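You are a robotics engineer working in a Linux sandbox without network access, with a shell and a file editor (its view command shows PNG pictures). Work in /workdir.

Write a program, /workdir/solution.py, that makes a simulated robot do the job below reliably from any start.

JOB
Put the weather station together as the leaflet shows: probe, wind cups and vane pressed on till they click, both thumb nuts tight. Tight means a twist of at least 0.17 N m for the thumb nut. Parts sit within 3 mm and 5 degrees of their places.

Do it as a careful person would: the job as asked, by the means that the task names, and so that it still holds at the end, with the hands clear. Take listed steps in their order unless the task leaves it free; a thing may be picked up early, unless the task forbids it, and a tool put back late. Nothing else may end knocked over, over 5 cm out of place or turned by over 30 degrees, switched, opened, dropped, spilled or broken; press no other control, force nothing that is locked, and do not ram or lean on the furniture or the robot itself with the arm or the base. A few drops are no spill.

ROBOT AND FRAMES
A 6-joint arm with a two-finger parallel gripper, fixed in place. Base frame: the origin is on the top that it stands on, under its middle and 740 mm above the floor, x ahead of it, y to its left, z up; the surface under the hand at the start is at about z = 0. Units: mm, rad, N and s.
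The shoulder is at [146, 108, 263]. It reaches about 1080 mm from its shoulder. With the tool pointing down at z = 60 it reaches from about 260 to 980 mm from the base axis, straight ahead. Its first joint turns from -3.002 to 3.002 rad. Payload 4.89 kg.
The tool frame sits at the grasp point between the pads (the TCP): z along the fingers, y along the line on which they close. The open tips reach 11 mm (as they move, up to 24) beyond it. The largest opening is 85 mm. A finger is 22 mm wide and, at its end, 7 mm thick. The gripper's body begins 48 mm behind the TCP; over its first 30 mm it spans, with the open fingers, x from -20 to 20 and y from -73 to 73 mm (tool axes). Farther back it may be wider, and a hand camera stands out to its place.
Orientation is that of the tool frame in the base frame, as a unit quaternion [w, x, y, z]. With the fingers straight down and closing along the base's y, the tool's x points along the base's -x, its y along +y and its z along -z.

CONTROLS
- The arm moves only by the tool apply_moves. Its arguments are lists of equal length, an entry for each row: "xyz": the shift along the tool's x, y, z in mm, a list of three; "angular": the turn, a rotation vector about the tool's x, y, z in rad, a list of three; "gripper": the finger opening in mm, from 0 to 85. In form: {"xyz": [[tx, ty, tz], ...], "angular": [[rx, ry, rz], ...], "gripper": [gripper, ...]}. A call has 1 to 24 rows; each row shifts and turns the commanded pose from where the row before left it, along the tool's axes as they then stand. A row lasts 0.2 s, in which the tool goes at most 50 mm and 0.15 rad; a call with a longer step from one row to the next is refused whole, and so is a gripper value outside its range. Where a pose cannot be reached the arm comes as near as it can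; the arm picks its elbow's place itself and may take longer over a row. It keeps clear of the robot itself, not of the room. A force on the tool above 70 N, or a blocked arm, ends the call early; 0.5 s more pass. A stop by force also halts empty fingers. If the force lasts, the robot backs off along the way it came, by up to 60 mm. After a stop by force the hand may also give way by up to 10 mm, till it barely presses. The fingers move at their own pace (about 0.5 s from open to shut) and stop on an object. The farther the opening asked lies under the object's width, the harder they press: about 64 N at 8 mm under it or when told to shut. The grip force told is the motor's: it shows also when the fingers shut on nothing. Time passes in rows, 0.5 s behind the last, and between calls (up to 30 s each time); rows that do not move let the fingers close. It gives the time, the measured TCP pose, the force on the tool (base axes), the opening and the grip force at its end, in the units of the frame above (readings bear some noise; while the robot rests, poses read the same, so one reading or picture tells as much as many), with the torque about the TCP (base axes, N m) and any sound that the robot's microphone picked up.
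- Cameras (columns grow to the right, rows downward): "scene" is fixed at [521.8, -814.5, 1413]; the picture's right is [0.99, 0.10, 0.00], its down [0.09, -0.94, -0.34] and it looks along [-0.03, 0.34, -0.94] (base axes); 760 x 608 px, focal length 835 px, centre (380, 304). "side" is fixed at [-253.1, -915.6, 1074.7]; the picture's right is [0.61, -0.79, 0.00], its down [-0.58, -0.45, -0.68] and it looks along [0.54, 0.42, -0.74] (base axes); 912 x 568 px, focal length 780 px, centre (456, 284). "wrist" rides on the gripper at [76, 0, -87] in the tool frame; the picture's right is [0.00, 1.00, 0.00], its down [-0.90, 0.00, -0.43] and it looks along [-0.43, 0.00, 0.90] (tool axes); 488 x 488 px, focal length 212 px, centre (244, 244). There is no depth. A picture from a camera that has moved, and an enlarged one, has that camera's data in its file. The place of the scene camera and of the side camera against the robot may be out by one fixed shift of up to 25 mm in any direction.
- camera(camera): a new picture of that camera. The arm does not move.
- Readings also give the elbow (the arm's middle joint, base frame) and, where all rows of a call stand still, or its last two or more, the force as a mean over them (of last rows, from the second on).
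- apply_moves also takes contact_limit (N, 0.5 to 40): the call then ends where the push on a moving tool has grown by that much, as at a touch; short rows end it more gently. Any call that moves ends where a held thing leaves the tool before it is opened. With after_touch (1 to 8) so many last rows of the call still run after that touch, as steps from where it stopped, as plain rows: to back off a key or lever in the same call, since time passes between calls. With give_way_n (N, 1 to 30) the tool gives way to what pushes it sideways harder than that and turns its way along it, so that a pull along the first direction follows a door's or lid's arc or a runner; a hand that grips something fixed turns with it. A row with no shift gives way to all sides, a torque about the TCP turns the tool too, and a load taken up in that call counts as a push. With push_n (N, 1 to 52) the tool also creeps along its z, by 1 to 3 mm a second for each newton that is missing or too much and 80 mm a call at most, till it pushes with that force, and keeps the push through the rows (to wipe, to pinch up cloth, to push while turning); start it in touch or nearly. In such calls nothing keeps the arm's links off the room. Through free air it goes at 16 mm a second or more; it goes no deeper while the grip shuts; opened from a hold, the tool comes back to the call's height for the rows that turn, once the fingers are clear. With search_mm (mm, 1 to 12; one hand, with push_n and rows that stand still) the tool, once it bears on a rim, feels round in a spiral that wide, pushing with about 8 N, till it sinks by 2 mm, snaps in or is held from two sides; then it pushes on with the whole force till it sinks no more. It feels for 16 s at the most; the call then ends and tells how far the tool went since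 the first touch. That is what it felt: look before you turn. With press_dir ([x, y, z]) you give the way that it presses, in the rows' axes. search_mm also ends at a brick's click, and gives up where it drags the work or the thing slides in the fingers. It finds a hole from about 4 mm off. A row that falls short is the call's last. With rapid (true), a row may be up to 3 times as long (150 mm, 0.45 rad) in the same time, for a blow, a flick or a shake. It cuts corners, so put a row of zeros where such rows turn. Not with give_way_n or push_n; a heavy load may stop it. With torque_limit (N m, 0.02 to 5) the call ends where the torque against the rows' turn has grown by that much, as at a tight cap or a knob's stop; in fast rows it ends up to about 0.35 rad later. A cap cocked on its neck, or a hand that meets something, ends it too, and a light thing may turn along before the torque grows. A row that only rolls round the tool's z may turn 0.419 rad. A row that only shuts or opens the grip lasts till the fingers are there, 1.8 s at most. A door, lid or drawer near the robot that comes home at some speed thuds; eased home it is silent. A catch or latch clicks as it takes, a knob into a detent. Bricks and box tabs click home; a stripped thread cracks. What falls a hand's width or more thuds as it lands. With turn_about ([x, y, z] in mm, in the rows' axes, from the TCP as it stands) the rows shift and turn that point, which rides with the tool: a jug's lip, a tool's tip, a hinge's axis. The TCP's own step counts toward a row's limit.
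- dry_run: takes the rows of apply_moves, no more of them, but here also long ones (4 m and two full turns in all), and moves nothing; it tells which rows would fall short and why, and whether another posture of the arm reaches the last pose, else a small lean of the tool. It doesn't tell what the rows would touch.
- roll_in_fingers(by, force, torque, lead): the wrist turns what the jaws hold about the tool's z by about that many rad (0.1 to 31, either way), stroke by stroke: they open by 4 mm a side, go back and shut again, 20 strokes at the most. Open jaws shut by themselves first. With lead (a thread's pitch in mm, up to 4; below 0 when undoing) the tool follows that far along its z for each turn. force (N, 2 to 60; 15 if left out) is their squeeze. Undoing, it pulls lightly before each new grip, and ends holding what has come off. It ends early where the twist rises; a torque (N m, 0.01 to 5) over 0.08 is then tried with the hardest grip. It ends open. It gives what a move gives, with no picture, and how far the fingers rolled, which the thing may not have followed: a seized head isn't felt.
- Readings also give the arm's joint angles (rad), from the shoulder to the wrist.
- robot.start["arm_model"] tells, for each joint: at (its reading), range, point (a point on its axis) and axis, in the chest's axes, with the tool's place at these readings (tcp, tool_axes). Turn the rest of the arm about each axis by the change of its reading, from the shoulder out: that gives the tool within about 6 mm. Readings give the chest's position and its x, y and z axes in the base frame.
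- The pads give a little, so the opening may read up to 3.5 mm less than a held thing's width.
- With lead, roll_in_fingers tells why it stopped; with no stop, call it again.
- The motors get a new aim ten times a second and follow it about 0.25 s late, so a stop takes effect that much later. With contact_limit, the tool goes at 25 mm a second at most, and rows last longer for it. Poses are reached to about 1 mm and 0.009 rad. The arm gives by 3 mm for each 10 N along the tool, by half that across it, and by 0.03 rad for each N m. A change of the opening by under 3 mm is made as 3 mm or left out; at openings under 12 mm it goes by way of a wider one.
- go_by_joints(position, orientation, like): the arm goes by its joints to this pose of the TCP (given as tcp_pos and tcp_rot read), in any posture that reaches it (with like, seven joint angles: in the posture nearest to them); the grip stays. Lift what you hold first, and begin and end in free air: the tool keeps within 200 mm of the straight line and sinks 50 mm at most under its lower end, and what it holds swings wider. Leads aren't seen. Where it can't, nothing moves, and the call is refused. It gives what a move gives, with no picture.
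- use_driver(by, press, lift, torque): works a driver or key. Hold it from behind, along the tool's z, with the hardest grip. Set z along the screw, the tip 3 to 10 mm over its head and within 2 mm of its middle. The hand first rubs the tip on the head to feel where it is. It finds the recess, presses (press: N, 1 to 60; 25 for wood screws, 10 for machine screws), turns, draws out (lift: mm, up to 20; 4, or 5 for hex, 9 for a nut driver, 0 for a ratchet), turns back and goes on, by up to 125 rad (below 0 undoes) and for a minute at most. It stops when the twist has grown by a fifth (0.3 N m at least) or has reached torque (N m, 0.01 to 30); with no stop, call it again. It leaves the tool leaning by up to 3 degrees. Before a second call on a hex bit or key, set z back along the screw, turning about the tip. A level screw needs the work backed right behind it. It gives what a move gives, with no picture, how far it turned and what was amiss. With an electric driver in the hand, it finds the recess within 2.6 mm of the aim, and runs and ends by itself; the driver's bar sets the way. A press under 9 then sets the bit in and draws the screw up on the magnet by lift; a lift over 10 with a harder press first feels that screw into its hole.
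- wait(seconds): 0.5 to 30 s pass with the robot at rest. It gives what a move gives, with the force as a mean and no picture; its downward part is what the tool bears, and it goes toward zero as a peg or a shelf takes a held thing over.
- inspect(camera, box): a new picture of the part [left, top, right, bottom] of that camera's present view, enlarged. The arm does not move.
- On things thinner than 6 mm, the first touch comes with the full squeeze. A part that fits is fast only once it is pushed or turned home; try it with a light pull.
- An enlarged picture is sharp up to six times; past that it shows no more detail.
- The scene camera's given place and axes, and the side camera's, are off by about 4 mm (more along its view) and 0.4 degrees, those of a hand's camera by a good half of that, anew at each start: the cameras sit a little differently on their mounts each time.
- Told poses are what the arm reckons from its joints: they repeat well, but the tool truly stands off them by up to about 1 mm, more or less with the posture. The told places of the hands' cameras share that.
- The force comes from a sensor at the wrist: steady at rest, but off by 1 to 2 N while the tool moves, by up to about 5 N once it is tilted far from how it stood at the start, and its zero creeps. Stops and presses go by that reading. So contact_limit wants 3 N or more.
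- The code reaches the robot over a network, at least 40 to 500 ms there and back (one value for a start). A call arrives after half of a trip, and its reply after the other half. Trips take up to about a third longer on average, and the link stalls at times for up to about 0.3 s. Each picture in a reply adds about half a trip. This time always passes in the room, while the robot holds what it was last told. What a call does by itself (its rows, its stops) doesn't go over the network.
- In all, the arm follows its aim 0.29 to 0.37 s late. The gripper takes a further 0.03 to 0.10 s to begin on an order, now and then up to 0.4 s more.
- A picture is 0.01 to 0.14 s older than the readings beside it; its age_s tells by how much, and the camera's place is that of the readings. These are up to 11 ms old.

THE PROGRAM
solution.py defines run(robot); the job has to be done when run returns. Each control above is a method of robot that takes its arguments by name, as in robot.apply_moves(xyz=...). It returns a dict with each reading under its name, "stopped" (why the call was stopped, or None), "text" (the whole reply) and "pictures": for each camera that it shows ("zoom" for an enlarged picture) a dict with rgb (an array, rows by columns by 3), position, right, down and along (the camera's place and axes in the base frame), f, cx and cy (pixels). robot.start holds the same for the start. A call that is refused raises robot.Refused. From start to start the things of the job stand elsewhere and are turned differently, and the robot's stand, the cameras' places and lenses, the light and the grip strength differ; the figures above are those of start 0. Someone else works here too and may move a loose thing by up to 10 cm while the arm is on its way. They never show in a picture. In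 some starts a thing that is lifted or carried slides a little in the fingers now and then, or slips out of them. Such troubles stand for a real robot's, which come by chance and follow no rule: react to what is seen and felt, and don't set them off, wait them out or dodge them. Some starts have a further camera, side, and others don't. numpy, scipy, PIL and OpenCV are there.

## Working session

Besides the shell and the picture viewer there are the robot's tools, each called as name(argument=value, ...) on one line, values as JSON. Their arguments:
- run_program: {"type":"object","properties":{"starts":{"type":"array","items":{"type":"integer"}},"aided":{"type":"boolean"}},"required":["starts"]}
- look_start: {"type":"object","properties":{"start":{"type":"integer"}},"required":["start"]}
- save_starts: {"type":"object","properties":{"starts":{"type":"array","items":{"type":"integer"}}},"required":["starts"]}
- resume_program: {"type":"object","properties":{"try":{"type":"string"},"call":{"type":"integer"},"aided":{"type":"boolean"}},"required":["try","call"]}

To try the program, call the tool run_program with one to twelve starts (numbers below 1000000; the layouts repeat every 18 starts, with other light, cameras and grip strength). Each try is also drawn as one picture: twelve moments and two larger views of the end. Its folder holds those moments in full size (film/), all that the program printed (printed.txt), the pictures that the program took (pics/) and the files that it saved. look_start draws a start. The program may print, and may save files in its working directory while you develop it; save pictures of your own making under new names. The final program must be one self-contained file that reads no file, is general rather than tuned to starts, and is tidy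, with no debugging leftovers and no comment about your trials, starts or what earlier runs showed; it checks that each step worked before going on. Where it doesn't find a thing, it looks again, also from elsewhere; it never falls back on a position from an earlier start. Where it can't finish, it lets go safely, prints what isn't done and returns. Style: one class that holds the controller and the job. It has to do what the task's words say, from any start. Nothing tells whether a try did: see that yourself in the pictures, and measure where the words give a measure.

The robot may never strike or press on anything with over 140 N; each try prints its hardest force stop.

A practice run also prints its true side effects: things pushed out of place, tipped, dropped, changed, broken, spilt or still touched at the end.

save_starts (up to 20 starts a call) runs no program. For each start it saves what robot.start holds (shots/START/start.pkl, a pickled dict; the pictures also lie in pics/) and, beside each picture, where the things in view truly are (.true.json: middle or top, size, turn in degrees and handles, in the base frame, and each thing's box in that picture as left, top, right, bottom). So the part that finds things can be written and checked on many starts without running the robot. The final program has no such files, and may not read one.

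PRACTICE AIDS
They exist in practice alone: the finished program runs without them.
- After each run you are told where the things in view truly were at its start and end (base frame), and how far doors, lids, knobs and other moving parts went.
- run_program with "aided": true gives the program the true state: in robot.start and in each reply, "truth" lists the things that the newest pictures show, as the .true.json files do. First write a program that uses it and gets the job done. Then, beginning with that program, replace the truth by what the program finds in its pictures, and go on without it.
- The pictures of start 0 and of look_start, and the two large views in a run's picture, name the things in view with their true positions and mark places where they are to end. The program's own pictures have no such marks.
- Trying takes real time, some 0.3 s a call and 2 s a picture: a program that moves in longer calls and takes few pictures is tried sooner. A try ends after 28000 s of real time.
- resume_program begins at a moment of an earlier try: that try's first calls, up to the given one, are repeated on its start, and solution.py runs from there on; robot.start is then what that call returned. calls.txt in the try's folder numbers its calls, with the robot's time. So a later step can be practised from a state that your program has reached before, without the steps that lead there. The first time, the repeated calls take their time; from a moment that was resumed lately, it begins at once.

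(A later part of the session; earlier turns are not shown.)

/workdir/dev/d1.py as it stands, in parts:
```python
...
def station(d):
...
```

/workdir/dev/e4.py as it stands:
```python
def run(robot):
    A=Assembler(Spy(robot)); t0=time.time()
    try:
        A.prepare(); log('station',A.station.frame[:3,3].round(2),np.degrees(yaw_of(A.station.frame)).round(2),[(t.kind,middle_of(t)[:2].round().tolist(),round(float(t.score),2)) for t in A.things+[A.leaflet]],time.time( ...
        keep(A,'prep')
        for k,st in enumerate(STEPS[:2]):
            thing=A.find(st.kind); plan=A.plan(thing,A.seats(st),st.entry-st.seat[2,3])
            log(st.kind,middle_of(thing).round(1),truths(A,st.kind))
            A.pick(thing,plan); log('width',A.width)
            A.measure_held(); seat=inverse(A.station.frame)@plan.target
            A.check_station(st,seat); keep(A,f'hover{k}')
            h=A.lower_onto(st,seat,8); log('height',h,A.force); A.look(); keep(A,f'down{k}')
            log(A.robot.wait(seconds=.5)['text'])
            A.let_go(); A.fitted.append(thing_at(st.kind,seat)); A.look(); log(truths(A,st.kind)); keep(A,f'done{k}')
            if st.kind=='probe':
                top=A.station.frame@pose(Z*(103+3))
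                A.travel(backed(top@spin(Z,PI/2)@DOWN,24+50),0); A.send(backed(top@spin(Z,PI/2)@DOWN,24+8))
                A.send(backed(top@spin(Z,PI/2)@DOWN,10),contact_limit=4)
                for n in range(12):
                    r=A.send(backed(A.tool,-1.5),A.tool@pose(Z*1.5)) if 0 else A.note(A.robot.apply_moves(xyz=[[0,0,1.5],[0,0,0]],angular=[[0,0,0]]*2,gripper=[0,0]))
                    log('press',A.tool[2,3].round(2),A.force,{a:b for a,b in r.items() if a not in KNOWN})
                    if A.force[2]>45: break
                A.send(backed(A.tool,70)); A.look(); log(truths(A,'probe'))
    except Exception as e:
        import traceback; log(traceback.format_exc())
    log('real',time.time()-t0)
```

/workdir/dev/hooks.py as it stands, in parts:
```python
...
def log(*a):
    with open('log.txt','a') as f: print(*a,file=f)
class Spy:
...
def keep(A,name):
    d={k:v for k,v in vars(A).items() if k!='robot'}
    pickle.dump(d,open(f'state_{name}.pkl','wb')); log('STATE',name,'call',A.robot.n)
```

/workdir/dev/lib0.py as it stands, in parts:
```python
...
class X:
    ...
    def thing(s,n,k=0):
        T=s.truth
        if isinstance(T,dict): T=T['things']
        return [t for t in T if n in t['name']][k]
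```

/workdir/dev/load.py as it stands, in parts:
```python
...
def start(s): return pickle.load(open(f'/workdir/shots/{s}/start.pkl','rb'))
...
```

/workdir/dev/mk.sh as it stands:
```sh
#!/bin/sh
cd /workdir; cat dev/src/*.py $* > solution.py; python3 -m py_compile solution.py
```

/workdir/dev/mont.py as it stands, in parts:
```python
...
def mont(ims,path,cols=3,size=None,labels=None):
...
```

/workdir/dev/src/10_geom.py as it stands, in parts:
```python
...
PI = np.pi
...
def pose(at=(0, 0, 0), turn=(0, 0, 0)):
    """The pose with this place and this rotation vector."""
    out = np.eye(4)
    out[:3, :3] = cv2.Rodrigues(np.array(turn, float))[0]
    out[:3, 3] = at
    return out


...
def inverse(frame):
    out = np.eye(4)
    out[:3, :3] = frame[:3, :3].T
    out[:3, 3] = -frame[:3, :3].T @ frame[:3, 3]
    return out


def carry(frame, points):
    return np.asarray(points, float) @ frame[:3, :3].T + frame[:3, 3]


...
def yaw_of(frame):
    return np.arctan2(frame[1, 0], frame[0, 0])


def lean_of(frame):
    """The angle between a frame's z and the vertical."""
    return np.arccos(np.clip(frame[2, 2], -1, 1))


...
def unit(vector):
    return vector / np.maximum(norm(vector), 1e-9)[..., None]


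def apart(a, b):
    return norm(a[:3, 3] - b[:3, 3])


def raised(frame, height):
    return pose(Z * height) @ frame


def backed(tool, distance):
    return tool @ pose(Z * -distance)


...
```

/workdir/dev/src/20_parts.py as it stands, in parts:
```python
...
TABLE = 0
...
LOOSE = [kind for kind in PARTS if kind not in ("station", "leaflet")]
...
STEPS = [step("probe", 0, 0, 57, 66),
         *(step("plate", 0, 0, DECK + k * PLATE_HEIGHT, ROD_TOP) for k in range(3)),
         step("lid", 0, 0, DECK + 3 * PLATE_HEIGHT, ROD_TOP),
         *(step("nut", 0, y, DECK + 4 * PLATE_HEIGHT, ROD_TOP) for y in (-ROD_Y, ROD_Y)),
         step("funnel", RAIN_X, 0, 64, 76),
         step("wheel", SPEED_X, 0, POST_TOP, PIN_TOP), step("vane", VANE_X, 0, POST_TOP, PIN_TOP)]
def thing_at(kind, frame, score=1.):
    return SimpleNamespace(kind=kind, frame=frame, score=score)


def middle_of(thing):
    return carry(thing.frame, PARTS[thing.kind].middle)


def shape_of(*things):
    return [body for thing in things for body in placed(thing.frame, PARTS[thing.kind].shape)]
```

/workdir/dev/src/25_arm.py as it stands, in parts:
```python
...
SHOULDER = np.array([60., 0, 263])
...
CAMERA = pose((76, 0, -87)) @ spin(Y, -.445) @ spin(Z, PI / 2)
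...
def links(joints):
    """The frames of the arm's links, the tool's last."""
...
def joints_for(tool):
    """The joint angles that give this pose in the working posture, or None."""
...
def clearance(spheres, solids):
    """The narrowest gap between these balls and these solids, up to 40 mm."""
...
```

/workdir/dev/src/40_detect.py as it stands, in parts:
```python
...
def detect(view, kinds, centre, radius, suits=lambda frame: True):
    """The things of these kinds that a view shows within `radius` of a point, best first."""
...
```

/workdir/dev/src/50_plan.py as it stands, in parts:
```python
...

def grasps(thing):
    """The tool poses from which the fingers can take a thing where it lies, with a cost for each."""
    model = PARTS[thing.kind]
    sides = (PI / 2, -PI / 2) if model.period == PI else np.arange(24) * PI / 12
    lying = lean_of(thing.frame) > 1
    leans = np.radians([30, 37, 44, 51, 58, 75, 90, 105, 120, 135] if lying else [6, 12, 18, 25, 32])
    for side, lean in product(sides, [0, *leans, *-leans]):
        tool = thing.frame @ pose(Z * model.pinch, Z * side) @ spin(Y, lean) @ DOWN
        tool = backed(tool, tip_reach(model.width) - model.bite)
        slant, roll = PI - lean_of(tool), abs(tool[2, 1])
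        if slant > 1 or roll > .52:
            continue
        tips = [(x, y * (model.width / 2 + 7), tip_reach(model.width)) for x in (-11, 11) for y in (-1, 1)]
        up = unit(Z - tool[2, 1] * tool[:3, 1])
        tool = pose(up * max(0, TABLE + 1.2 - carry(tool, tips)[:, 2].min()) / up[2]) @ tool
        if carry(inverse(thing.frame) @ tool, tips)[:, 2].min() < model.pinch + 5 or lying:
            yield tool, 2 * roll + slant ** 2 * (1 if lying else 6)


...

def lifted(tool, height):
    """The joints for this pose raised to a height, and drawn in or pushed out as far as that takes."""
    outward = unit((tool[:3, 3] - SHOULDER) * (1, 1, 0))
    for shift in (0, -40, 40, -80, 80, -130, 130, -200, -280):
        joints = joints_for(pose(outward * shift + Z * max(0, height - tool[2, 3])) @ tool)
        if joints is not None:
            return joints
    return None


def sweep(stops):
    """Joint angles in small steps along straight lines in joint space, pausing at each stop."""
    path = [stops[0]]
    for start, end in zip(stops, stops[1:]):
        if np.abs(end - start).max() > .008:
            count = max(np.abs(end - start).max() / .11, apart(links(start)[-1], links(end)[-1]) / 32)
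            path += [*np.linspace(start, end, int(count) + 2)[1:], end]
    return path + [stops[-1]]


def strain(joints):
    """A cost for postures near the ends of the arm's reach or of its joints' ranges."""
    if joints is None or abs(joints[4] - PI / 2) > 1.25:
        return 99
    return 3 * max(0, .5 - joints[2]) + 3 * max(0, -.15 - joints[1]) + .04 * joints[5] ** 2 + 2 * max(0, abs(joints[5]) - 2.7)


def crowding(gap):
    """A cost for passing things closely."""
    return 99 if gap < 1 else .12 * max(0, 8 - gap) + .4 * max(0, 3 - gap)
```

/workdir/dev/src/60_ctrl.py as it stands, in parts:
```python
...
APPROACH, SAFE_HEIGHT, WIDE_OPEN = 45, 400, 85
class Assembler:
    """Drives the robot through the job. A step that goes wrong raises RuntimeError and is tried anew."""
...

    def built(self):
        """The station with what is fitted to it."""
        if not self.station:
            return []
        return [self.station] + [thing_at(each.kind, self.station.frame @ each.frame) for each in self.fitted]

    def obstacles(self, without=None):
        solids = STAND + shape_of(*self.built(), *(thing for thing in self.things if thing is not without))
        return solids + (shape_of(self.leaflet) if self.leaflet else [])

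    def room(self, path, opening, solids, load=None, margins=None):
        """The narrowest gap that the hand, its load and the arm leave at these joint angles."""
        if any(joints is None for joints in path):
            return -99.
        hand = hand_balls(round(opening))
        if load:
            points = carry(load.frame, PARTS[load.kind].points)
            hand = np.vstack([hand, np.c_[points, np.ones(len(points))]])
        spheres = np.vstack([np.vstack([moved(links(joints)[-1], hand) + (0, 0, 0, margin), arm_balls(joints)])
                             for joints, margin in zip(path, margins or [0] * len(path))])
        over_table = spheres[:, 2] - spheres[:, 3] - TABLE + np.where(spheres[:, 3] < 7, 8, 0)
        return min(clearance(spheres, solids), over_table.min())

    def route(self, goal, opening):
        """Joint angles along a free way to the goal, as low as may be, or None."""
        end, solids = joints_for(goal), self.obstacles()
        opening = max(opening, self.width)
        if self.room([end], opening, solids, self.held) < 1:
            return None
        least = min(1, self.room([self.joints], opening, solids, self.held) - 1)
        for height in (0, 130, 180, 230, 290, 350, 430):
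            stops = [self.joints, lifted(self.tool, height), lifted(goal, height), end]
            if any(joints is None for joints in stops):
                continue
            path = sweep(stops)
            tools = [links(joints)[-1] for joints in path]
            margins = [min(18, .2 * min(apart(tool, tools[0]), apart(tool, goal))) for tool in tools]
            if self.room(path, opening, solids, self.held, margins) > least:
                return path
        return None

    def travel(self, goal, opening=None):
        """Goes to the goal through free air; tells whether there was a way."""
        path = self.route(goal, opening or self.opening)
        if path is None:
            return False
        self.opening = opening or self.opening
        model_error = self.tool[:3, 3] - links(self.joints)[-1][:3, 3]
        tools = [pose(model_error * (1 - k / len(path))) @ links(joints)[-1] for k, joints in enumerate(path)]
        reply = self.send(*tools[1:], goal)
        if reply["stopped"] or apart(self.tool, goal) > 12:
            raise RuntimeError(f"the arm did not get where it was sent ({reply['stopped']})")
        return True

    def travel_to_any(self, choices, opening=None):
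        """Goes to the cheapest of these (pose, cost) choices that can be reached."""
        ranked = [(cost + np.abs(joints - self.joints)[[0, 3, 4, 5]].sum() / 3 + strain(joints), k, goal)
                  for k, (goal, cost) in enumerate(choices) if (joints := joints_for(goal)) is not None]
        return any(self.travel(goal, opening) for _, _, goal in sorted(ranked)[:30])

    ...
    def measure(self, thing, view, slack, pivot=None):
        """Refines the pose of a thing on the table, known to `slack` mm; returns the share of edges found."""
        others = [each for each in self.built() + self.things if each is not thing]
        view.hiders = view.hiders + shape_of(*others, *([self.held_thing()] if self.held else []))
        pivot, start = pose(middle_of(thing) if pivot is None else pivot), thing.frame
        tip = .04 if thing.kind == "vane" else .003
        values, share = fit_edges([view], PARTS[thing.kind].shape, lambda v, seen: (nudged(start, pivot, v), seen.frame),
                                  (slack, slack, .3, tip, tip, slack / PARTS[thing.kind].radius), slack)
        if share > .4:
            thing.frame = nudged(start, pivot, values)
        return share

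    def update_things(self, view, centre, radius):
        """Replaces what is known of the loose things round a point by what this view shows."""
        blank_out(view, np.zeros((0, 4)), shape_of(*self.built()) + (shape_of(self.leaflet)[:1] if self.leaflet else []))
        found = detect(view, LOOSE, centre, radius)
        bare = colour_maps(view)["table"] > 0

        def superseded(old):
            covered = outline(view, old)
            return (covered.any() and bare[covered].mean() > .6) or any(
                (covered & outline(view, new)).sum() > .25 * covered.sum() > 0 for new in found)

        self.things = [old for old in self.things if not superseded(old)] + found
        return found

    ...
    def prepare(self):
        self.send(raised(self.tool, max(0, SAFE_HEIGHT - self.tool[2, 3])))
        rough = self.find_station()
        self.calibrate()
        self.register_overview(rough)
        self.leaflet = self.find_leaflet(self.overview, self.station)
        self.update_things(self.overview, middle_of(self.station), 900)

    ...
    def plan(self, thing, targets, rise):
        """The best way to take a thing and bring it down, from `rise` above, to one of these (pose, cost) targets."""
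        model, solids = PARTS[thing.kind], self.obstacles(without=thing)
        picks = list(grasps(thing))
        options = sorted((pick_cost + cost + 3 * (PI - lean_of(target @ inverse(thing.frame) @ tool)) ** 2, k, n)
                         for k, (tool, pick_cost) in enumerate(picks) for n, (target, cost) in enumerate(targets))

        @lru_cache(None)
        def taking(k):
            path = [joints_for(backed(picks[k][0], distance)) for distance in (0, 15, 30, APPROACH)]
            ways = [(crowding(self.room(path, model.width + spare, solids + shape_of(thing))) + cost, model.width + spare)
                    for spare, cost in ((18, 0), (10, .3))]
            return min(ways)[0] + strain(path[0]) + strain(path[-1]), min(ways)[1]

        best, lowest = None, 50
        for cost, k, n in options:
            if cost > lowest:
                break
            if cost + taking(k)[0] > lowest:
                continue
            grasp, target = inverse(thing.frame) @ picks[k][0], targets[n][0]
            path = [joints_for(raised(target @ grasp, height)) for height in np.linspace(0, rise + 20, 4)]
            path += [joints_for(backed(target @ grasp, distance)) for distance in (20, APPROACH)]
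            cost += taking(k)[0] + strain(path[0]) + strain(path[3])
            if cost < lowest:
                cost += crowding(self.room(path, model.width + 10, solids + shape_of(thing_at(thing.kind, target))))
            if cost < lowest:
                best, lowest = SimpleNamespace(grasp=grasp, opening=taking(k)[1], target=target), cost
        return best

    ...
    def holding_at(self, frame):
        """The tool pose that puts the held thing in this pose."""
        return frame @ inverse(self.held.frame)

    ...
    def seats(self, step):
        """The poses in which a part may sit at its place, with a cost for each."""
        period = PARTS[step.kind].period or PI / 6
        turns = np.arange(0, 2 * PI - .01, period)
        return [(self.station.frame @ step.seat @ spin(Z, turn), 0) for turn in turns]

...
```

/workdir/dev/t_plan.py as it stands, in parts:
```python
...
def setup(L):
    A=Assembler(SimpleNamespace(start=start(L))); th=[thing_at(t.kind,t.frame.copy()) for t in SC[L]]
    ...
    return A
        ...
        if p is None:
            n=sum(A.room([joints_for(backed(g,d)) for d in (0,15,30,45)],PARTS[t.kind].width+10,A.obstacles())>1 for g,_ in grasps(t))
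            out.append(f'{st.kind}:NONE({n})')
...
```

```bash
cd /workdir && python3 - <<'E'
p='/workdir/dev/src/60_ctrl.py'; s=open(p).read()
s=s.replace("        opening = max(opening, self.width)\n","")
s=s.replace("least = min(1, self.room([self.joints], opening, solids, self.held) - 1)","least = min(1, self.room([self.joints], opening, solids, self.held) - 2)")
s=s.replace('''        over_table = spheres[:, 2] - spheres[:, 3] - TABLE + np.where(spheres[:, 3] < 7, 8, 0)
        return min(clearance(spheres, solids), over_table.min())
''','''        return min(clearance(spheres, solids), (spheres[:, 2] - spheres[:, 3] + 8 * (spheres[:, 3] < 7)).min() - 1)
''')
s=s.replace("picks = list(grasps(thing))","picks = list(grasps(thing, self.table()))")
s=s.replace('''    def built(self):''','''    def table(self):
        """The height of the table top as the arm reckons it."""
        return self.station.frame[2, 3]

    def built(self):''')
s=s.replace('''        found = detect(view, LOOSE, centre, radius)
''','''        found = [thing_at(each.kind, raised(each.frame, self.table()), each.score)
                 for each in detect(view, LOOSE, centre, radius)]
''')
s=s.replace("(slack, slack, .3, tip,","(slack, slack, .15, tip,")
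open(p,'w').write(s)
p='/workdir/dev/src/50_plan.py'; s=open(p).read()
s=s.replace("def grasps(thing):","def grasps(thing, table):").replace("TABLE + 1.2","table + 1.2")
open(p,'w').write(s)
E
sed -i '/^TABLE = 0/d' dev/src/20_parts.py; sed -i 's/grasps(t))/grasps(t,0))/' dev/t_plan.py
cat >> dev/hooks.py <<'E'
def begin(robot):
    if 'scene' in robot.start.get('pictures',{}) and robot.start.get('t',1)==0: return Assembler(Spy(robot)),None
    run_,name=open('/workdir/dev/resume.txt').read().split()
    A=Assembler.__new__(Assembler); vars(A).update(pickle.load(open(f'/workdir/runs/{run_}/state_{name}.pkl','rb'))); A.robot=Spy(robot); A.robot.n=A.ncall if hasattr(A,'ncall') else 0
    return A,name
E
sed -i "s/    d={k:v for k,v in vars(A).items() if k!='robot'}/    A.ncall=A.robot.n; d={k:v for k,v in vars(A).items() if k!='robot'}/" dev/hooks.py
python3 - <<'E'
p='/workdir/dev/e4.py'; s=open(p).read()
s=s.replace("A=Assembler(Spy(robot)); t0","A,at=begin(robot); t0").replace("        A.prepare(); log(","        if not at: A.prepare(); log(").replace("        keep(A,'prep')","        if not at: keep(A,'prep')").replace("log(traceback.format_exc())","log(traceback.format_exc()[-700:]); keep(A,'fail')")
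open(p,'w').write(s)
E
echo 012_start0 prep > dev/resume.txt; dev/mk.sh dev/hooks.py dev/e4.py; sed -n 18,23p runs/012_start0/calls.txt
```

```text
18 44.1 s inspect
19 48.3 s apply_moves
20 48.7 s inspect
21 58.7 s apply_moves
22 59.1 s camera
23 61.9 s inspect
```

resume_program(try="012_start0", call=20, aided=true)

```text
start 0: the program ran to its end; ended at 57 s after 3 calls; force stops 0; side effects: none; picture: runs/013_start0/film.png
truly, at the start (base frame, mm): weather station base middle [503.0, -250.0, 66.0], turned 0.0 degrees; louver plate middle [368.0, -141.0, 8.0], turned 107.0 degrees; louver plate middle [238.0, -333.0, 8.0], turned 13.0 degrees; louver plate middle [126.0, -351.0, 8.0], turned 126.0 degrees; solar lid middle [338.0, -370.0, 9.0], turned 165.0 degrees; rain funnel middle [812.0, -251.0, 30.0], turned 124.0 degrees; temperature probe middle [96.0, -292.0, 8.0], turned -34.0 degrees; thumb nut middle [481.0, -134.0, 7.0], turned -12.0 degrees; thumb nut middle [575.0, -434.0, 7.0], turned -162.0 degrees; wind cup wheel middle [756.0, -392.0, 25.0], turned 178.0 degrees; wind vane middle [908.0, -117.0, 14.0], turned 15.0 degrees; weather station leaflet middle [553.0, 37.0, 133.0], turned -7.0 degrees; probe holder middle [250.0, -210.0, 12.0], turned 0.0 degrees
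truly, at the end (base frame, mm): weather station base middle [503.0, -250.0, 66.0], turned 0.0 degrees; louver plate middle [368.0, -141.0, 8.0], turned 107.0 degrees; louver plate middle [238.0, -333.0, 8.0], turned 13.0 degrees; louver plate middle [126.0, -351.0, 8.0], turned 126.0 degrees; solar lid middle [338.0, -370.0, 9.0], turned 165.0 degrees; rain funnel middle [812.0, -251.0, 30.0], turned 124.0 degrees; temperature probe middle [96.0, -292.0, 8.0], turned -34.0 degrees; thumb nut middle [481.0, -134.0, 7.0], turned -12.0 degrees; thumb nut middle [575.0, -434.0, 7.0], turned -162.0 degrees; wind cup wheel middle [756.0, -392.0, 25.0], turned 178.0 degrees; wind vane middle [908.0, -117.0, 14.0], turned 15.0 degrees; probe holder middle [250.0, -210.0, 12.0], turned 0.0 degrees
```

```bash
cd /workdir && cat $(ls -d runs/* | tail -1)/log.txt | cut -c1-600
```

```text
  fit0 measure 0.89 [ 1.   -1.17  0.01] [0.    0.    0.041] 
probe [  96.8 -292.4    8.6] [([96.0, -292.0, 8.0], -34.0, 90)]
Traceback (most recent call last):
  File "solution.py", line 1199, in run
    A.pick(thing,plan); log('width',A.width)
    ~~~~~~^^^^^^^^^^^^
  File "solution.py", line 1069, in pick
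    raise RuntimeError(f"there is no free way to the {thing.kind}")
RuntimeError: there is no free way to the probe

STATE fail call 3
real 9.551350355148315
```

```bash
cd /workdir && cat > /tmp/t.py <<'E'
__name__='x'
exec(open('/workdir/dev/t_plan.py').read())
A=setup(0); vars(A).update(pickle.load(open('/workdir/runs/013_start0/state_fail.pkl','rb')))
t=[t for t in A.things if t.kind=='probe'][0]; st=STEPS[0]
print([(t.kind,middle_of(t).round().tolist()) for t in A.things])
p=A.plan(t,A.seats(st),9); g=backed(t.frame@p.grasp,45); q=joints_for(g); print(q,p.opening,A.joints,A.tool[:3,3])
for height in (0, 130, 180, 230, 290, 350, 430):
    stops = [A.joints, lifted(A.tool, height), lifted(g, height), q]; path=sweep(stops); tools=[links(j)[-1] for j in path]
    m=[min(18, .2 * min(apart(tool, tools[0]), apart(tool, g))) for tool in tools]
    print(height,[round(A.room([j],33,A.obstacles(),None,[k])) for j,k in zip(path,m)])
E
python3 /tmp/t.py
```

```text
[('funnel', [812.0, -254.0, 30.0]), ('nut', [575.0, -434.0, 7.0]), ('vane', [909.0, -119.0, 14.0]), ('lid', [337.0, -369.0, 9.0]), ('nut', [482.0, -133.0, 7.0]), ('wheel', [771.0, -394.0, 25.0]), ('plate', [369.0, -138.0, 8.0]), ('holder', [252.0, -211.0, 13.0]), ('probe', [97.0, -292.0, 9.0]), ('plate', [125.0, -352.0, 9.0]), ('plate', [239.0, -333.0, 9.0])]
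[-1.3482295   0.56691313  2.12759516  1.92175467  2.14369265 -0.50740214] 33 [-2.079 -0.539  2.663  2.122  1.566  2.112] [  74.1 -253.5  179.4]
0 [13, 12, 6, -2, -8, -11, -11, -7, 0, 9, 11, 11, 11, 11, 11, 11, 11, 11, 11, 12, 12, 12, 12, 12, 13, 13, 13]
130 [13, 12, 7, 0, -6, -9, -9, -7, -1, 7, 11, 11, 11, 11, 11, 11, 11, 11, 11, 11, 11, 11, 12, 12, 12, 12, 12, 12, 13, 13, 13]
180 [13, 12, 8, 1, -5, -8, -8, -6, -1, 6, 11, 11, 11, 11, 11, 11, 11, 11, 11, 11, 11, 11, 11, 11, 11, 11, 12, 12, 12, 13, 13, 13]
230 [13, 13, 13, 13, 13, 9, 2, -4, -7, -8, -6, -1, 6, 11, 11, 11, 11, 11, 11, 11, 11, 11, 11, 11, 11, 11, 11, 11, 11, 11, 12, 12, 12, 12, 13, 13, 13]
290 [13, 13, 13, 13, 13, 13, 13, 9, 2, -4, -7, -8, -6, -1, 6, 12, 12, 11, 11, 11, 11, 11, 11, 11, 11, 11, 11, 11, 11, 11, 11, 11, 11, 11, 12, 12, 12, 12, 13, 13, 13]
350 [13, 13, 13, 12, 13, 13, 13, 13, 13, 8, 1, -4, -7, -8, -6, -1, 6, 12, 12, 12, 11, 11, 11, 11, 11, 11, 11, 11, 11, 11, 11, 11, 11, 11, 11, 11, 11, 12, 12, 12, 12, 12, 13, 13, 13]
430 [13, 13, 7, 2, 0, 2, 6, 13, 13, 13, 13, 8, 1, -5, -8, -8, -6, -1, 6, 12, 12, 12, 12, 11, 11, 11, 11, 11, 11, 11, 11, 11, 11, 11, 11, 11, 11, 11, 11, 11, 11, 12, 12, 12, 12, 12, 13, 13, 13]
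```

```bash
cd /workdir && python3 - <<'E'
p='/workdir/dev/src/50_plan.py'; s=open(p).read()
a=s.index('def lifted'); b=s.index('def sweep')
s=s[:a]+'''def lifted(tool, height, outward):
    """The joints for this pose raised to a height and moved outward, or as near to that as the arm reaches."""
    way = unit((tool[:3, 3] - SHOULDER) * (1, 1, 0))
    for shift in (0, -40, 40, -80, 80, -130, 130, -200, -280, -400):
        joints = joints_for(pose(way * (outward + shift) + Z * max(0, height - tool[2, 3])) @ tool)
        if joints is not None and joints[1] > -.45:
            return joints
    return None


'''+s[b:]
s=s.replace("if joints is None or abs(joints[4] - PI / 2) > 1.25:","if joints is None or abs(joints[4] - PI / 2) > 1.25 or joints[1] < -.45:").replace("3 * max(0, -.15 - joints[1])","8 * max(0, -.05 - joints[1])")
open(p,'w').write(s)
p='/workdir/dev/src/60_ctrl.py'; s=open(p).read()
s=s.replace('''        for height in (0, 130, 180, 230, 290, 350, 430):
            stops = [self.joints, lifted(self.tool, height), lifted(goal, height), end]
''','''        for outward, height in product((0, 130, -130), (0, 130, 180, 230, 290, 350, 430)):
            stops = [self.joints, lifted(self.tool, height, outward), lifted(goal, height, outward), end]
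''')
s=s.replace("        return any(self.travel(goal, opening) for _, _, goal in sorted(ranked)[:30])","        return any(self.travel(goal, opening) for cost, _, goal in sorted(ranked)[:30] if cost < 99)")
open(p,'w').write(s)
E
dev/mk.sh dev/hooks.py dev/e4.py
```

```text
(no output)
```

resume_program(try="012_start0", call=20)

```text
start 0: the program ran to its end; ended at 77 s after 14 calls; force stops 0; side effects: station probe is still touched; picture: runs/014_start0/film.png
truly, at the start (base frame, mm): weather station base middle [503.0, -250.0, 66.0], turned 0.0 degrees; louver plate middle [368.0, -141.0, 8.0], turned 107.0 degrees; louver plate middle [238.0, -333.0, 8.0], turned 13.0 degrees; louver plate middle [126.0, -351.0, 8.0], turned 126.0 degrees; solar lid middle [338.0, -370.0, 9.0], turned 165.0 degrees; rain funnel middle [812.0, -251.0, 30.0], turned 124.0 degrees; temperature probe middle [96.0, -292.0, 8.0], turned -34.0 degrees; thumb nut middle [481.0, -134.0, 7.0], turned -12.0 degrees; thumb nut middle [575.0, -434.0, 7.0], turned -162.0 degrees; wind cup wheel middle [756.0, -392.0, 25.0], turned 178.0 degrees; wind vane middle [908.0, -117.0, 14.0], turned 15.0 degrees; weather station leaflet middle [553.0, 37.0, 133.0], turned -7.0 degrees; probe holder middle [250.0, -210.0, 12.0], turned 0.0 degrees
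truly, at the end (base frame, mm): weather station base middle [503.0, -250.0, 66.0], turned 0.0 degrees; louver plate middle [368.0, -141.0, 8.0], turned 107.0 degrees; louver plate middle [238.0, -333.0, 8.0], turned 13.0 degrees; louver plate middle [126.0, -351.0, 8.0], turned 126.0 degrees; solar lid middle [338.0, -370.0, 9.0], turned 165.0 degrees; rain funnel middle [812.0, -251.0, 30.0], turned 124.0 degrees; temperature probe middle [126.0, -312.0, 35.0], turned -125.0 degrees; thumb nut middle [481.0, -134.0, 7.0], turned -12.0 degrees; thumb nut middle [575.0, -434.0, 7.0], turned -162.0 degrees; wind cup wheel middle [756.0, -392.0, 25.0], turned 178.0 degrees; wind vane middle [908.0, -117.0, 14.0], turned 15.0 degrees; probe holder middle [250.0, -210.0, 12.0], turned 0.0 degrees
```

```bash
cd /workdir && cat $(ls -d runs/* | tail -1)/log.txt | cut -c1-600
```

```text
  fit0 measure 0.90 [ 0.56 -0.81  0.02] [0.    0.    0.039] 
probe [  96.9 -292.4    8.6] []
  fit1 measure 0.97 [0.07 0.17 0.02] [0.    0.    0.002] 
  #8 t68.0 apply_moves {'contact_limit': 6} z[109.0, -300.0, 27.5] F[-1.1, 1.8, -2.0] T[-0.05, 0.03, 0.07] w33.3 stop=None {}
  #11 t72.1 apply_moves {'contact_limit': 6} z[105.7, -297.9, 25.3] F[-0.9, 1.9, -2.2] T[-0.06, 0.03, 0.06] w33.3 stop=None {}
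width 14.8
  fit2 measure_held 0.95 [ 0.02 -0.16  0.52] [-0.002 -0.     0.004] 
Traceback (most recent call last):
  File "solution.py", line 1201, in run
    A.check_station(st,seat); keep(A,f'hover{k}')
    ~~~~~~~~~~~~~~~^^^^^^^^^
  File "solution.py", line 1128, in check_station
    raise RuntimeError("there is no free way to the station")
RuntimeError: there is no free way to the station

STATE fail call 14
real 26.136402130126953
```

```bash
cd /workdir && cat > /tmp/t.py <<'E'
__name__='x'
exec(open('/workdir/dev/t_plan.py').read())
A=setup(0); vars(A).update(pickle.load(open('/workdir/runs/014_start0/state_fail.pkl','rb')))
print(A.joints,A.room([A.joints],A.opening,A.obstacles(),A.held))
for tg,_ in A.seats(STEPS[0]):
  hover=A.holding_at(raised(tg,34)); away = (hover[:3, 3] - carry(hover, CAMERA[:3, 3])) * (1, 1, 0)
  print(round(np.degrees(yaw_of(tg))),[(round(A.room([joints_for(pose(away*s)@hover)],A.opening,A.obstacles(),A.held)),A.route(pose(away*s)@hover,A.opening) is not None) for s in (1,.5,0)])
E
python3 /tmp/t.py
```

```text
[-1.347  0.564  2.131  1.925  2.142 -0.501] 11.104541296764367
0 [(-5, False), (1, False), (1, False)]
30 [(-5, False), (-5, False), (-4, False)]
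60 [(2, True), (0, False), (6, True)]
90 [(12, True), (8, True), (11, True)]
120 [(2, True), (0, False), (6, True)]
150 [(-5, False), (-5, False), (-4, False)]
180 [(-5, False), (1, False), (1, False)]
-150 [(-4, False), (-99, False), (-99, False)]
-120 [(2, True), (0, False), (6, True)]
-90 [(-5, False), (9, True), (13, True)]
-60 [(2, True), (0, False), (6, True)]
-30 [(-4, False), (-5, False), (-4, False)]
```

```bash
cd /workdir && python3 - <<'E'
p='/workdir/dev/src/60_ctrl.py'; s=open(p).read()
s=s.replace("for height in np.linspace(0, rise + 20, 4)]\n            path += [joints_for(backed(target @ grasp, distance)) for distance in (20, APPROACH)]\n            cost += taking(k)[0] + strain(path[0]) + strain(path[3])",
"for height in np.arange(0, rise + 55, 10)]\n            path += [joints_for(backed(target @ grasp, distance)) for distance in (20, APPROACH)]\n            cost += taking(k)[0] + strain(path[0]) + strain(path[-3])")
s=s.replace("for outward, height in product((0, 130, -130), (0, 130, 180, 230, 290, 350, 430)):","for berth, outward, height in product((18, 5), (0, 130, -130), (0, 130, 180, 230, 290, 350, 430)):")
s=s.replace("margins = [min(18, .2 * min(apart(tool, tools[0]), apart(tool, goal))) for tool in tools]","margins = [berth * min(1, apart(tool, tools[0]) / 90, apart(tool, goal) / 90) for tool in tools]")
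open(p,'w').write(s)
p='/workdir/dev/src/50_plan.py'; s=open(p).read()
s=s.replace("return 99 if gap < 1 else .12 * max(0, 8 - gap) + .4 * max(0, 3 - gap)","return 99 if gap < 1.5 else .15 * max(0, 8 - gap) + .6 * max(0, 4 - gap)")
open(p,'w').write(s)
E
dev/mk.sh dev/hooks.py dev/e4.py
```

```text
(no output)
```

resume_program(try="012_start0", call=20)

```text
start 0: the program ran to its end; ended at 81 s after 17 calls; force stops 0; side effects: station probe is still touched; picture: runs/015_start0/film.png
truly, at the start (base frame, mm): weather station base middle [503.0, -250.0, 66.0], turned 0.0 degrees; louver plate middle [368.0, -141.0, 8.0], turned 107.0 degrees; louver plate middle [238.0, -333.0, 8.0], turned 13.0 degrees; louver plate middle [126.0, -351.0, 8.0], turned 126.0 degrees; solar lid middle [338.0, -370.0, 9.0], turned 165.0 degrees; rain funnel middle [812.0, -251.0, 30.0], turned 124.0 degrees; temperature probe middle [96.0, -292.0, 8.0], turned -34.0 degrees; thumb nut middle [481.0, -134.0, 7.0], turned -12.0 degrees; thumb nut middle [575.0, -434.0, 7.0], turned -162.0 degrees; wind cup wheel middle [756.0, -392.0, 25.0], turned 178.0 degrees; wind vane middle [908.0, -117.0, 14.0], turned 15.0 degrees; weather station leaflet middle [553.0, 37.0, 133.0], turned -7.0 degrees; probe holder middle [250.0, -210.0, 12.0], turned 0.0 degrees
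truly, at the end (base frame, mm): weather station base middle [503.0, -250.0, 66.0], turned 0.0 degrees; louver plate middle [368.0, -141.0, 8.0], turned 107.0 degrees; louver plate middle [238.0, -333.0, 8.0], turned 13.0 degrees; louver plate middle [126.0, -351.0, 8.0], turned 126.0 degrees; solar lid middle [338.0, -370.0, 9.0], turned 165.0 degrees; rain funnel middle [812.0, -251.0, 30.0], turned 124.0 degrees; temperature probe middle [125.0, -312.0, 34.0], turned -124.0 degrees; thumb nut middle [481.0, -134.0, 7.0], turned -12.0 degrees; thumb nut middle [575.0, -434.0, 7.0], turned -162.0 degrees; wind cup wheel middle [756.0, -392.0, 25.0], turned 178.0 degrees; wind vane middle [908.0, -117.0, 14.0], turned 15.0 degrees; probe holder middle [250.0, -210.0, 12.0], turned 0.0 degrees
```

```bash
cd /workdir && cat $(ls -d runs/* | tail -1)/log.txt | cut -c1-700
```

```text
  fit0 measure 0.91 [ 0.57 -0.82  0.03] [0.    0.    0.039] 
probe [  97.  -292.4    8.6] []
  fit1 measure 0.95 [-0.06  0.03  0.03] [0.    0.    0.002] 
  #8 t68.0 apply_moves {'contact_limit': 6} z[108.0, -300.2, 28.0] F[-1.0, 1.7, -2.3] T[-0.03, 0.06, 0.08] w33.3 stop=None {}
  #14 t76.4 apply_moves {'contact_limit': 6} z[105.7, -298.2, 25.8] F[-0.8, 1.9, -2.1] T[-0.07, 0.06, 0.1] w33.3 stop=None {}
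width 14.8
  fit2 measure_held 0.97 [-0.23 -0.21  0.09] [ 0.     0.    -0.001] 
Traceback (most recent call last):
  File "solution.py", line 1201, in run
    A.check_station(st,seat); keep(A,f'hover{k}')
    ~~~~~~~~~~~~~~~^^^^^^^^^
  File "solution.py", line 1128, in check_station
    raise RuntimeError("there is no free way to the station")
RuntimeError: there is no free way to the station

STATE fail call 17
real 28.9971125125885
```

```bash
cd /workdir && cat > /tmp/t.py <<'E'
__name__='x'
exec(open('/workdir/dev/t_plan.py').read())
A=setup(0); vars(A).update(pickle.load(open('/workdir/runs/012_start0/state_prep.pkl','rb')))
t=[t for t in A.things if t.kind=='probe'][0]; t.frame[2,3]+=1
p=A.plan(t,A.seats(STEPS[0]),9); print(np.degrees(yaw_of(p.target)),np.degrees(PI-lean_of(p.target@p.grasp)))
vars(A).update(pickle.load(open('/workdir/runs/015_start0/state_fail.pkl','rb')))
print((A.held.frame@p.grasp).round(2))
print([round(A.room([joints_for(raised(p.target@p.grasp,h))],25,A.obstacles()),1) for h in range(0,100,10)])
print([round(A.room([joints_for(A.holding_at(raised(p.target,h)))],A.opening,A.obstacles(),A.held),1) for h in range(0,100,10)])
print([round(A.room([joints_for(A.holding_at(raised(p.target,h)))],A.opening,A.obstacles()),1) for h in range(0,100,10)])
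E
python3 /tmp/t.py
```

```text
-0.29544637863692574 36.985320844629506
[[ 1.    0.   -0.   -0.37]
 [-0.    1.    0.01 -0.39]
 [ 0.   -0.01  1.    0.28]
 [ 0.    0.    0.    1.  ]]
[np.float64(6.4), np.float64(9.6), np.float64(9.6), np.float64(9.5), np.float64(10.0), np.float64(11.7), np.float64(11.6), np.float64(11.5), np.float64(11.4), np.float64(11.3)]
[np.float64(-3.4), np.float64(-0.0), np.float64(0.6), np.float64(0.5), np.float64(1.4), np.float64(5.2), np.float64(10.6), np.float64(11.5), np.float64(11.4), np.float64(11.3)]
[np.float64(0.6), np.float64(0.6), np.float64(0.6), np.float64(0.5), np.float64(1.4), np.float64(5.2), np.float64(10.6), np.float64(11.5), np.float64(11.4), np.float64(11.3)]
```

```bash
cd /workdir && python3 - <<'E'
p='/workdir/dev/src/60_ctrl.py'; s=open(p).read()
s=s.replace("cost += crowding(self.room(path, model.width + 10, solids + shape_of(thing_at(thing.kind, target))))","cost += crowding(min(self.room(path, model.width + spare, solids) for spare in (0, 10)))")
s=s.replace("path = self.route(goal, opening or self.opening)","path = self.route(goal, opening or self.width)")
s=s.replace("        self.opening = opening or self.opening\n","        if opening is not None:\n            self.opening = opening\n").replace("self.route(goal, opening or self.width)","self.route(goal, self.width if opening is None else opening)")
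open(p,'w').write(s)
E
dev/mk.sh dev/hooks.py dev/e4.py
```

```text
(no output)
```

resume_program(try="012_start0", call=20)

```text
start 0: the program ran to its end; ended at 157 s after 61 calls; force stops 3, the hardest at 103 N; side effects: station louver is still touched; picture: runs/016_start0/film.png
truly, at the start (base frame, mm): weather station base middle [503.0, -250.0, 66.0], turned 0.0 degrees; louver plate middle [368.0, -141.0, 8.0], turned 107.0 degrees; louver plate middle [238.0, -333.0, 8.0], turned 13.0 degrees; louver plate middle [126.0, -351.0, 8.0], turned 126.0 degrees; solar lid middle [338.0, -370.0, 9.0], turned 165.0 degrees; rain funnel middle [812.0, -251.0, 30.0], turned 124.0 degrees; temperature probe middle [96.0, -292.0, 8.0], turned -34.0 degrees; thumb nut middle [481.0, -134.0, 7.0], turned -12.0 degrees; thumb nut middle [575.0, -434.0, 7.0], turned -162.0 degrees; wind cup wheel middle [756.0, -392.0, 25.0], turned 178.0 degrees; wind vane middle [908.0, -117.0, 14.0], turned 15.0 degrees; weather station leaflet middle [553.0, 37.0, 133.0], turned -7.0 degrees; probe holder middle [250.0, -210.0, 12.0], turned 0.0 degrees
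truly, at the end (base frame, mm): weather station base middle [459.0, -243.0, 66.0], turned -7.0 degrees; louver plate middle [368.0, -141.0, 8.0], turned 107.0 degrees; louver plate middle [460.0, -324.0, 165.0], turned 0.0 degrees; louver plate middle [126.0, -351.0, 8.0], turned 126.0 degrees; solar lid middle [338.0, -370.0, 9.0], turned 165.0 degrees; rain funnel middle [812.0, -251.0, 30.0], turned 124.0 degrees; temperature probe middle [475.0, -285.0, 20.0], turned -76.0 degrees; thumb nut middle [481.0, -134.0, 7.0], turned -12.0 degrees; thumb nut middle [575.0, -434.0, 7.0], turned -162.0 degrees; wind cup wheel middle [756.0, -392.0, 25.0], turned 178.0 degrees; wind vane middle [908.0, -117.0, 14.0], turned 15.0 degrees; probe holder middle [250.0, -210.0, 12.0], turned 0.0 degrees; weather station leaflet middle [553.0, 37.0, 133.0], turned -7.0 degrees
```

```bash
cd /workdir && cat $(ls -d runs/* | tail -1)/log.txt | cut -c1-700
```

```text
  fit0 measure 0.87 [ 0.54 -0.72  0.03] [0.    0.    0.038] 
probe [  96.9 -292.4    8.6] []
  fit1 measure 0.98 [-0.03  0.28  0.04] [0.    0.001 0.002] 
  #7 t66.5 apply_moves {'contact_limit': 6} z[112.3, -295.2, 30.2] F[-0.7, 1.8, -2.4] T[-0.07, 0.11, 0.12] w33.3 stop=None {}
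  #10 t70.6 apply_moves {'contact_limit': 6} z[108.7, -293.8, 28.9] F[-0.9, 2.0, -2.4] T[-0.13, 0.1, 0.13] w33.3 stop=None {}
width 14.4
  fit2 measure_held 0.90 [-0.23 -0.11  0.33] [ 0.     0.003 -0.   ] 
  fit3 measure 0.81 [ 0.09 -0.06  0.02] [0.002 0.001 0.003] 
STATE hover0 call 16
  fit4 measure_held 0.98 [-0.32 -0.14  0.26] [ 0.001 -0.003 -0.001] 
  #19 t87.0 apply_moves {} z[444.1, -246.5, 121.5] F[-1.8, -0.9, 8.0] T[-0.02, 0.42, -0.03] w14.4 stop=stopped in row 1: the force on the tool passed its limit at 84 N (the readings are from after the stop); the commanded pose is now the measured one {'stops so far': '1, the hardest at 84 N', 'stopped in row 1': 'the force on the tool passed its limit at 84 N (the readings are from after the stop); the commanded pose is now the measured one'}
  #21 t89.7 apply_moves {} z[440.1, -244.8, 119.9] F[-1.1, -0.1, 38.2] T[-0.3, 1.17, -0.67] w14.4 stop=stopped in row 2: the force on the tool passed its limit at 103 N (the readings are from after the stop); the commanded pose is now the measured one {'stops so far': '2, the hardest at 103 N', 'stopped in row 2': 'the force on the tool passed its limit at 103 N (the readings are from after the stop); the commanded pose is now the measured one'}
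  #23 t92.3 apply_moves {} z[442.3, -245.8, 120.8] F[1.0, -2.4, 10.2] T[0.04, 0.58, -0.13] w14.4 stop=stopped in row 2: the force on the tool passed its limit at 98 N (the readings are from after the stop); the commanded pose is now the measured one {'stops so far': '3, the hardest at 103 N', 'stopped in row 2': 'the force on the tool passed its limit at 98 N (the readings are from after the stop); the commanded pose is now the measured one'}
  #25 t95.2 apply_moves {'contact_limit': 8} z[442.1, -246.1, 120.6] F[0.8, -0.2, 6.5] T[0.01, 0.37, -0.03] w14.4 stop=stopped in row 1: the force on the tool changed by as much as was asked; the commanded pose now lies on the row's line, as far along as the tool got {'stops so far': '3, the hardest at 103 N', 'stopped in row 1': "the force on the tool changed by as much as was asked; the commanded pose now lies on the row's line, as far along as the tool got"}
height 28.508007789979487 [ 0.8 -0.2  6.5]
STATE down0 call 26
  #27 t97.2 wait {'seconds': 0.5} z[442.1, -246.1, 120.6] F[0.6, 0.4, 6.9] T[-0.01, 0.39, -0.03] w14.4 stop=None {'mean force': [0.48, 0.43, 6.78], 'stops so far': '3, the hardest at 103 N'}
t: 97.2
tcp_pos: [442.1, -246.1, 120.6]
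tcp_rot: [0.309, 0.099, 0.943, -0.075]
ft_force: [0.6, 0.4, 6.9]
mean force: [0.48, 0.43, 6.78]
torque: [-0.01, 0.39, -0.03]
gripper_width: 14.4
gripper_force: 40.3
joint angles: [-1.119, 0.387, 0.0, 2.663, 3.547, 1.134, -0.798]
elbow: [136.0, -142.0, 656.1]
chest position: [0.1, 0.2, 263.0]
chest axes: [[1.0, 0.0, 0.0001], [0.0, 1.0, 0.0], [-0.0001, 0.0, 1.0]]
stops so far: 3, the hardest at 103 N
[]
STATE done0 call 30
  #33 t109.2 apply_moves {'contact_limit': 4} z[461.2, -249.2, 117.3] F[0.1, 0.3, 1.2] T[-0.02, -0.03, 0.02] w0.0 stop=None {'stops so far': '3, the hardest at 103 N'}
press 116.4 [0.1 0.5 1. ] {'stops so far': '3, the hardest at 103 N'}
press 114.6 [0.2 0.2 1. ] {'stops so far': '3, the hardest at 103 N'}
press 113.2 [0.4 0.  0.9] {'stops so far': '3, the hardest at 103 N'}
press 111.3 [0.5 0.3 0.7] {'stops so far': '3, the hardest at 103 N'}
press 110.1 [0.2 0.4 0.6] {'stops so far': '3, the hardest at 103 N'}
press 108.3 [0.3 0.1 0.7] {'stops so far': '3, the hardest at 103 N'}
press 107.3 [0.3 0.1 0.8] {'stops so far': '3, the hardest at 103 N'}
press 105.2 [ 0.3 -0.1  0.9] {'stops so far': '3, the hardest at 103 N'}
press 104.1 [ 0.3 -0.2  0.9] {'stops so far': '3, the hardest at 103 N'}
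press 102.0 [0.2 0.1 0.9] {'stops so far': '3, the hardest at 103 N'}
press 101.0 [ 0.2 -0.1  1.1] {'stops so far': '3, the hardest at 103 N'}
press 99.1 [ 0.2 -0.1  1. ] {'stops so far': '3, the hardest at 103 N'}
[]
  fit5 measure 0.93 [ 0.57  0.33 -0.03] [-0.001 -0.001  0.026] 
plate [ 239.2 -332.9    9.1] []
  fit6 measure 0.99 [ 0.01 -0.15  0.04] [ 0.001  0.    -0.   ] 
  #54 t145.5 apply_moves {'contact_limit': 6} z[238.9, -333.3, 26.8] F[0.2, -0.1, 0.9] T[0.02, 0.02, 0.01] w72.2 stop=None {'stops so far': '3, the hardest at 103 N'}
  #56 t148.1 apply_moves {'contact_limit': 6} z[239.9, -331.8, 22.7] F[0.1, 0.0, 0.7] T[0.0, -0.01, -0.02] w72.2 stop=None {'stops so far': '3, the hardest at 103 N'}
width 54.0
  fit7 measure_held 0.85 [-0.32  0.48 -0.21] [ 0.002 -0.001  0.01 ] 
  fit8 measure 0.07 [ 0.33 -0.66  0.  ] [-0. -0.  0.] 
Traceback (most recent call last):
  File "solution.py", line 1202, in run
    A.check_station(st,seat); keep(A,f'hover{k}')
    ~~~~~~~~~~~~~~~^^^^^^^^^
  File "solution.py", line 1133, in check_station
    raise RuntimeError("the station is no longer where it was")
RuntimeError: the station is no longer where it was

STATE fail call 61
real 114.82359504699707
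```

```bash
cd /workdir && ls runs/016_start0/film runs/016_start0/pics | tr '\n' ' ' | sed 's/[0-9]*_[a-z]*.json //g'; python3 - <<'E'
exec(open('/workdir/dev/load.py').read())
d='/workdir/runs/016_start0/'
fs=sorted(glob.glob(d+'film/*.png'))[2:6]+[d+'fit003.jpg',d+'fit004.jpg']+sorted(glob.glob(d+'pics/*wrist.png'))[1:3]
mont([cv2.imread(f)[...,::-1] for f in fs],'/workdir/dev/view/a.png',4,480,labels=[f.split('/')[-1] for f in fs])
S=pickle.load(open(d+'state_down0.pkl','rb')); print(S['tool'].round(2)); print(carry(inverse(S['tool']@np.eye(4)),carry(S['station'].frame,[(-110,0,107),(0,32,131.5),(0,-32,131.5)])).round(1))
E
```

```text
runs/016_start0/film: 00_48s.png 01_53s.png 02_69s.png 03_75s.png 04_87s.png 05_92s.png 06_106s.png 07_112s.png 08_126s.png 09_134s.png 10_150s.png 11_157s.png  runs/016_start0/pics: 028_zoom.png 031_wrist.png 032_zoom.png 035_zoom.png 044_zoom.png 049_zoom.png 051_zoom.png 061_wrist.png 066_wrist.png 087_wrist.png 090_wrist.png 091_zoom.png 094_zoom.png 102_zoom.png 104_zoom.png [[-7.900e-01  2.300e-01  5.700e-01  4.421e+02]
 [ 1.400e-01  9.700e-01 -2.000e-01 -2.461e+02]
 [-6.000e-01 -8.000e-02 -8.000e-01  1.206e+02]
 [ 0.000e+00  0.000e+00  0.000e+00  1.000e+00]]
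[[ 79.  -23.1 -41.2]
 [-18.1  31.3  -4.7]
 [-26.9 -30.7   8.3]]
```

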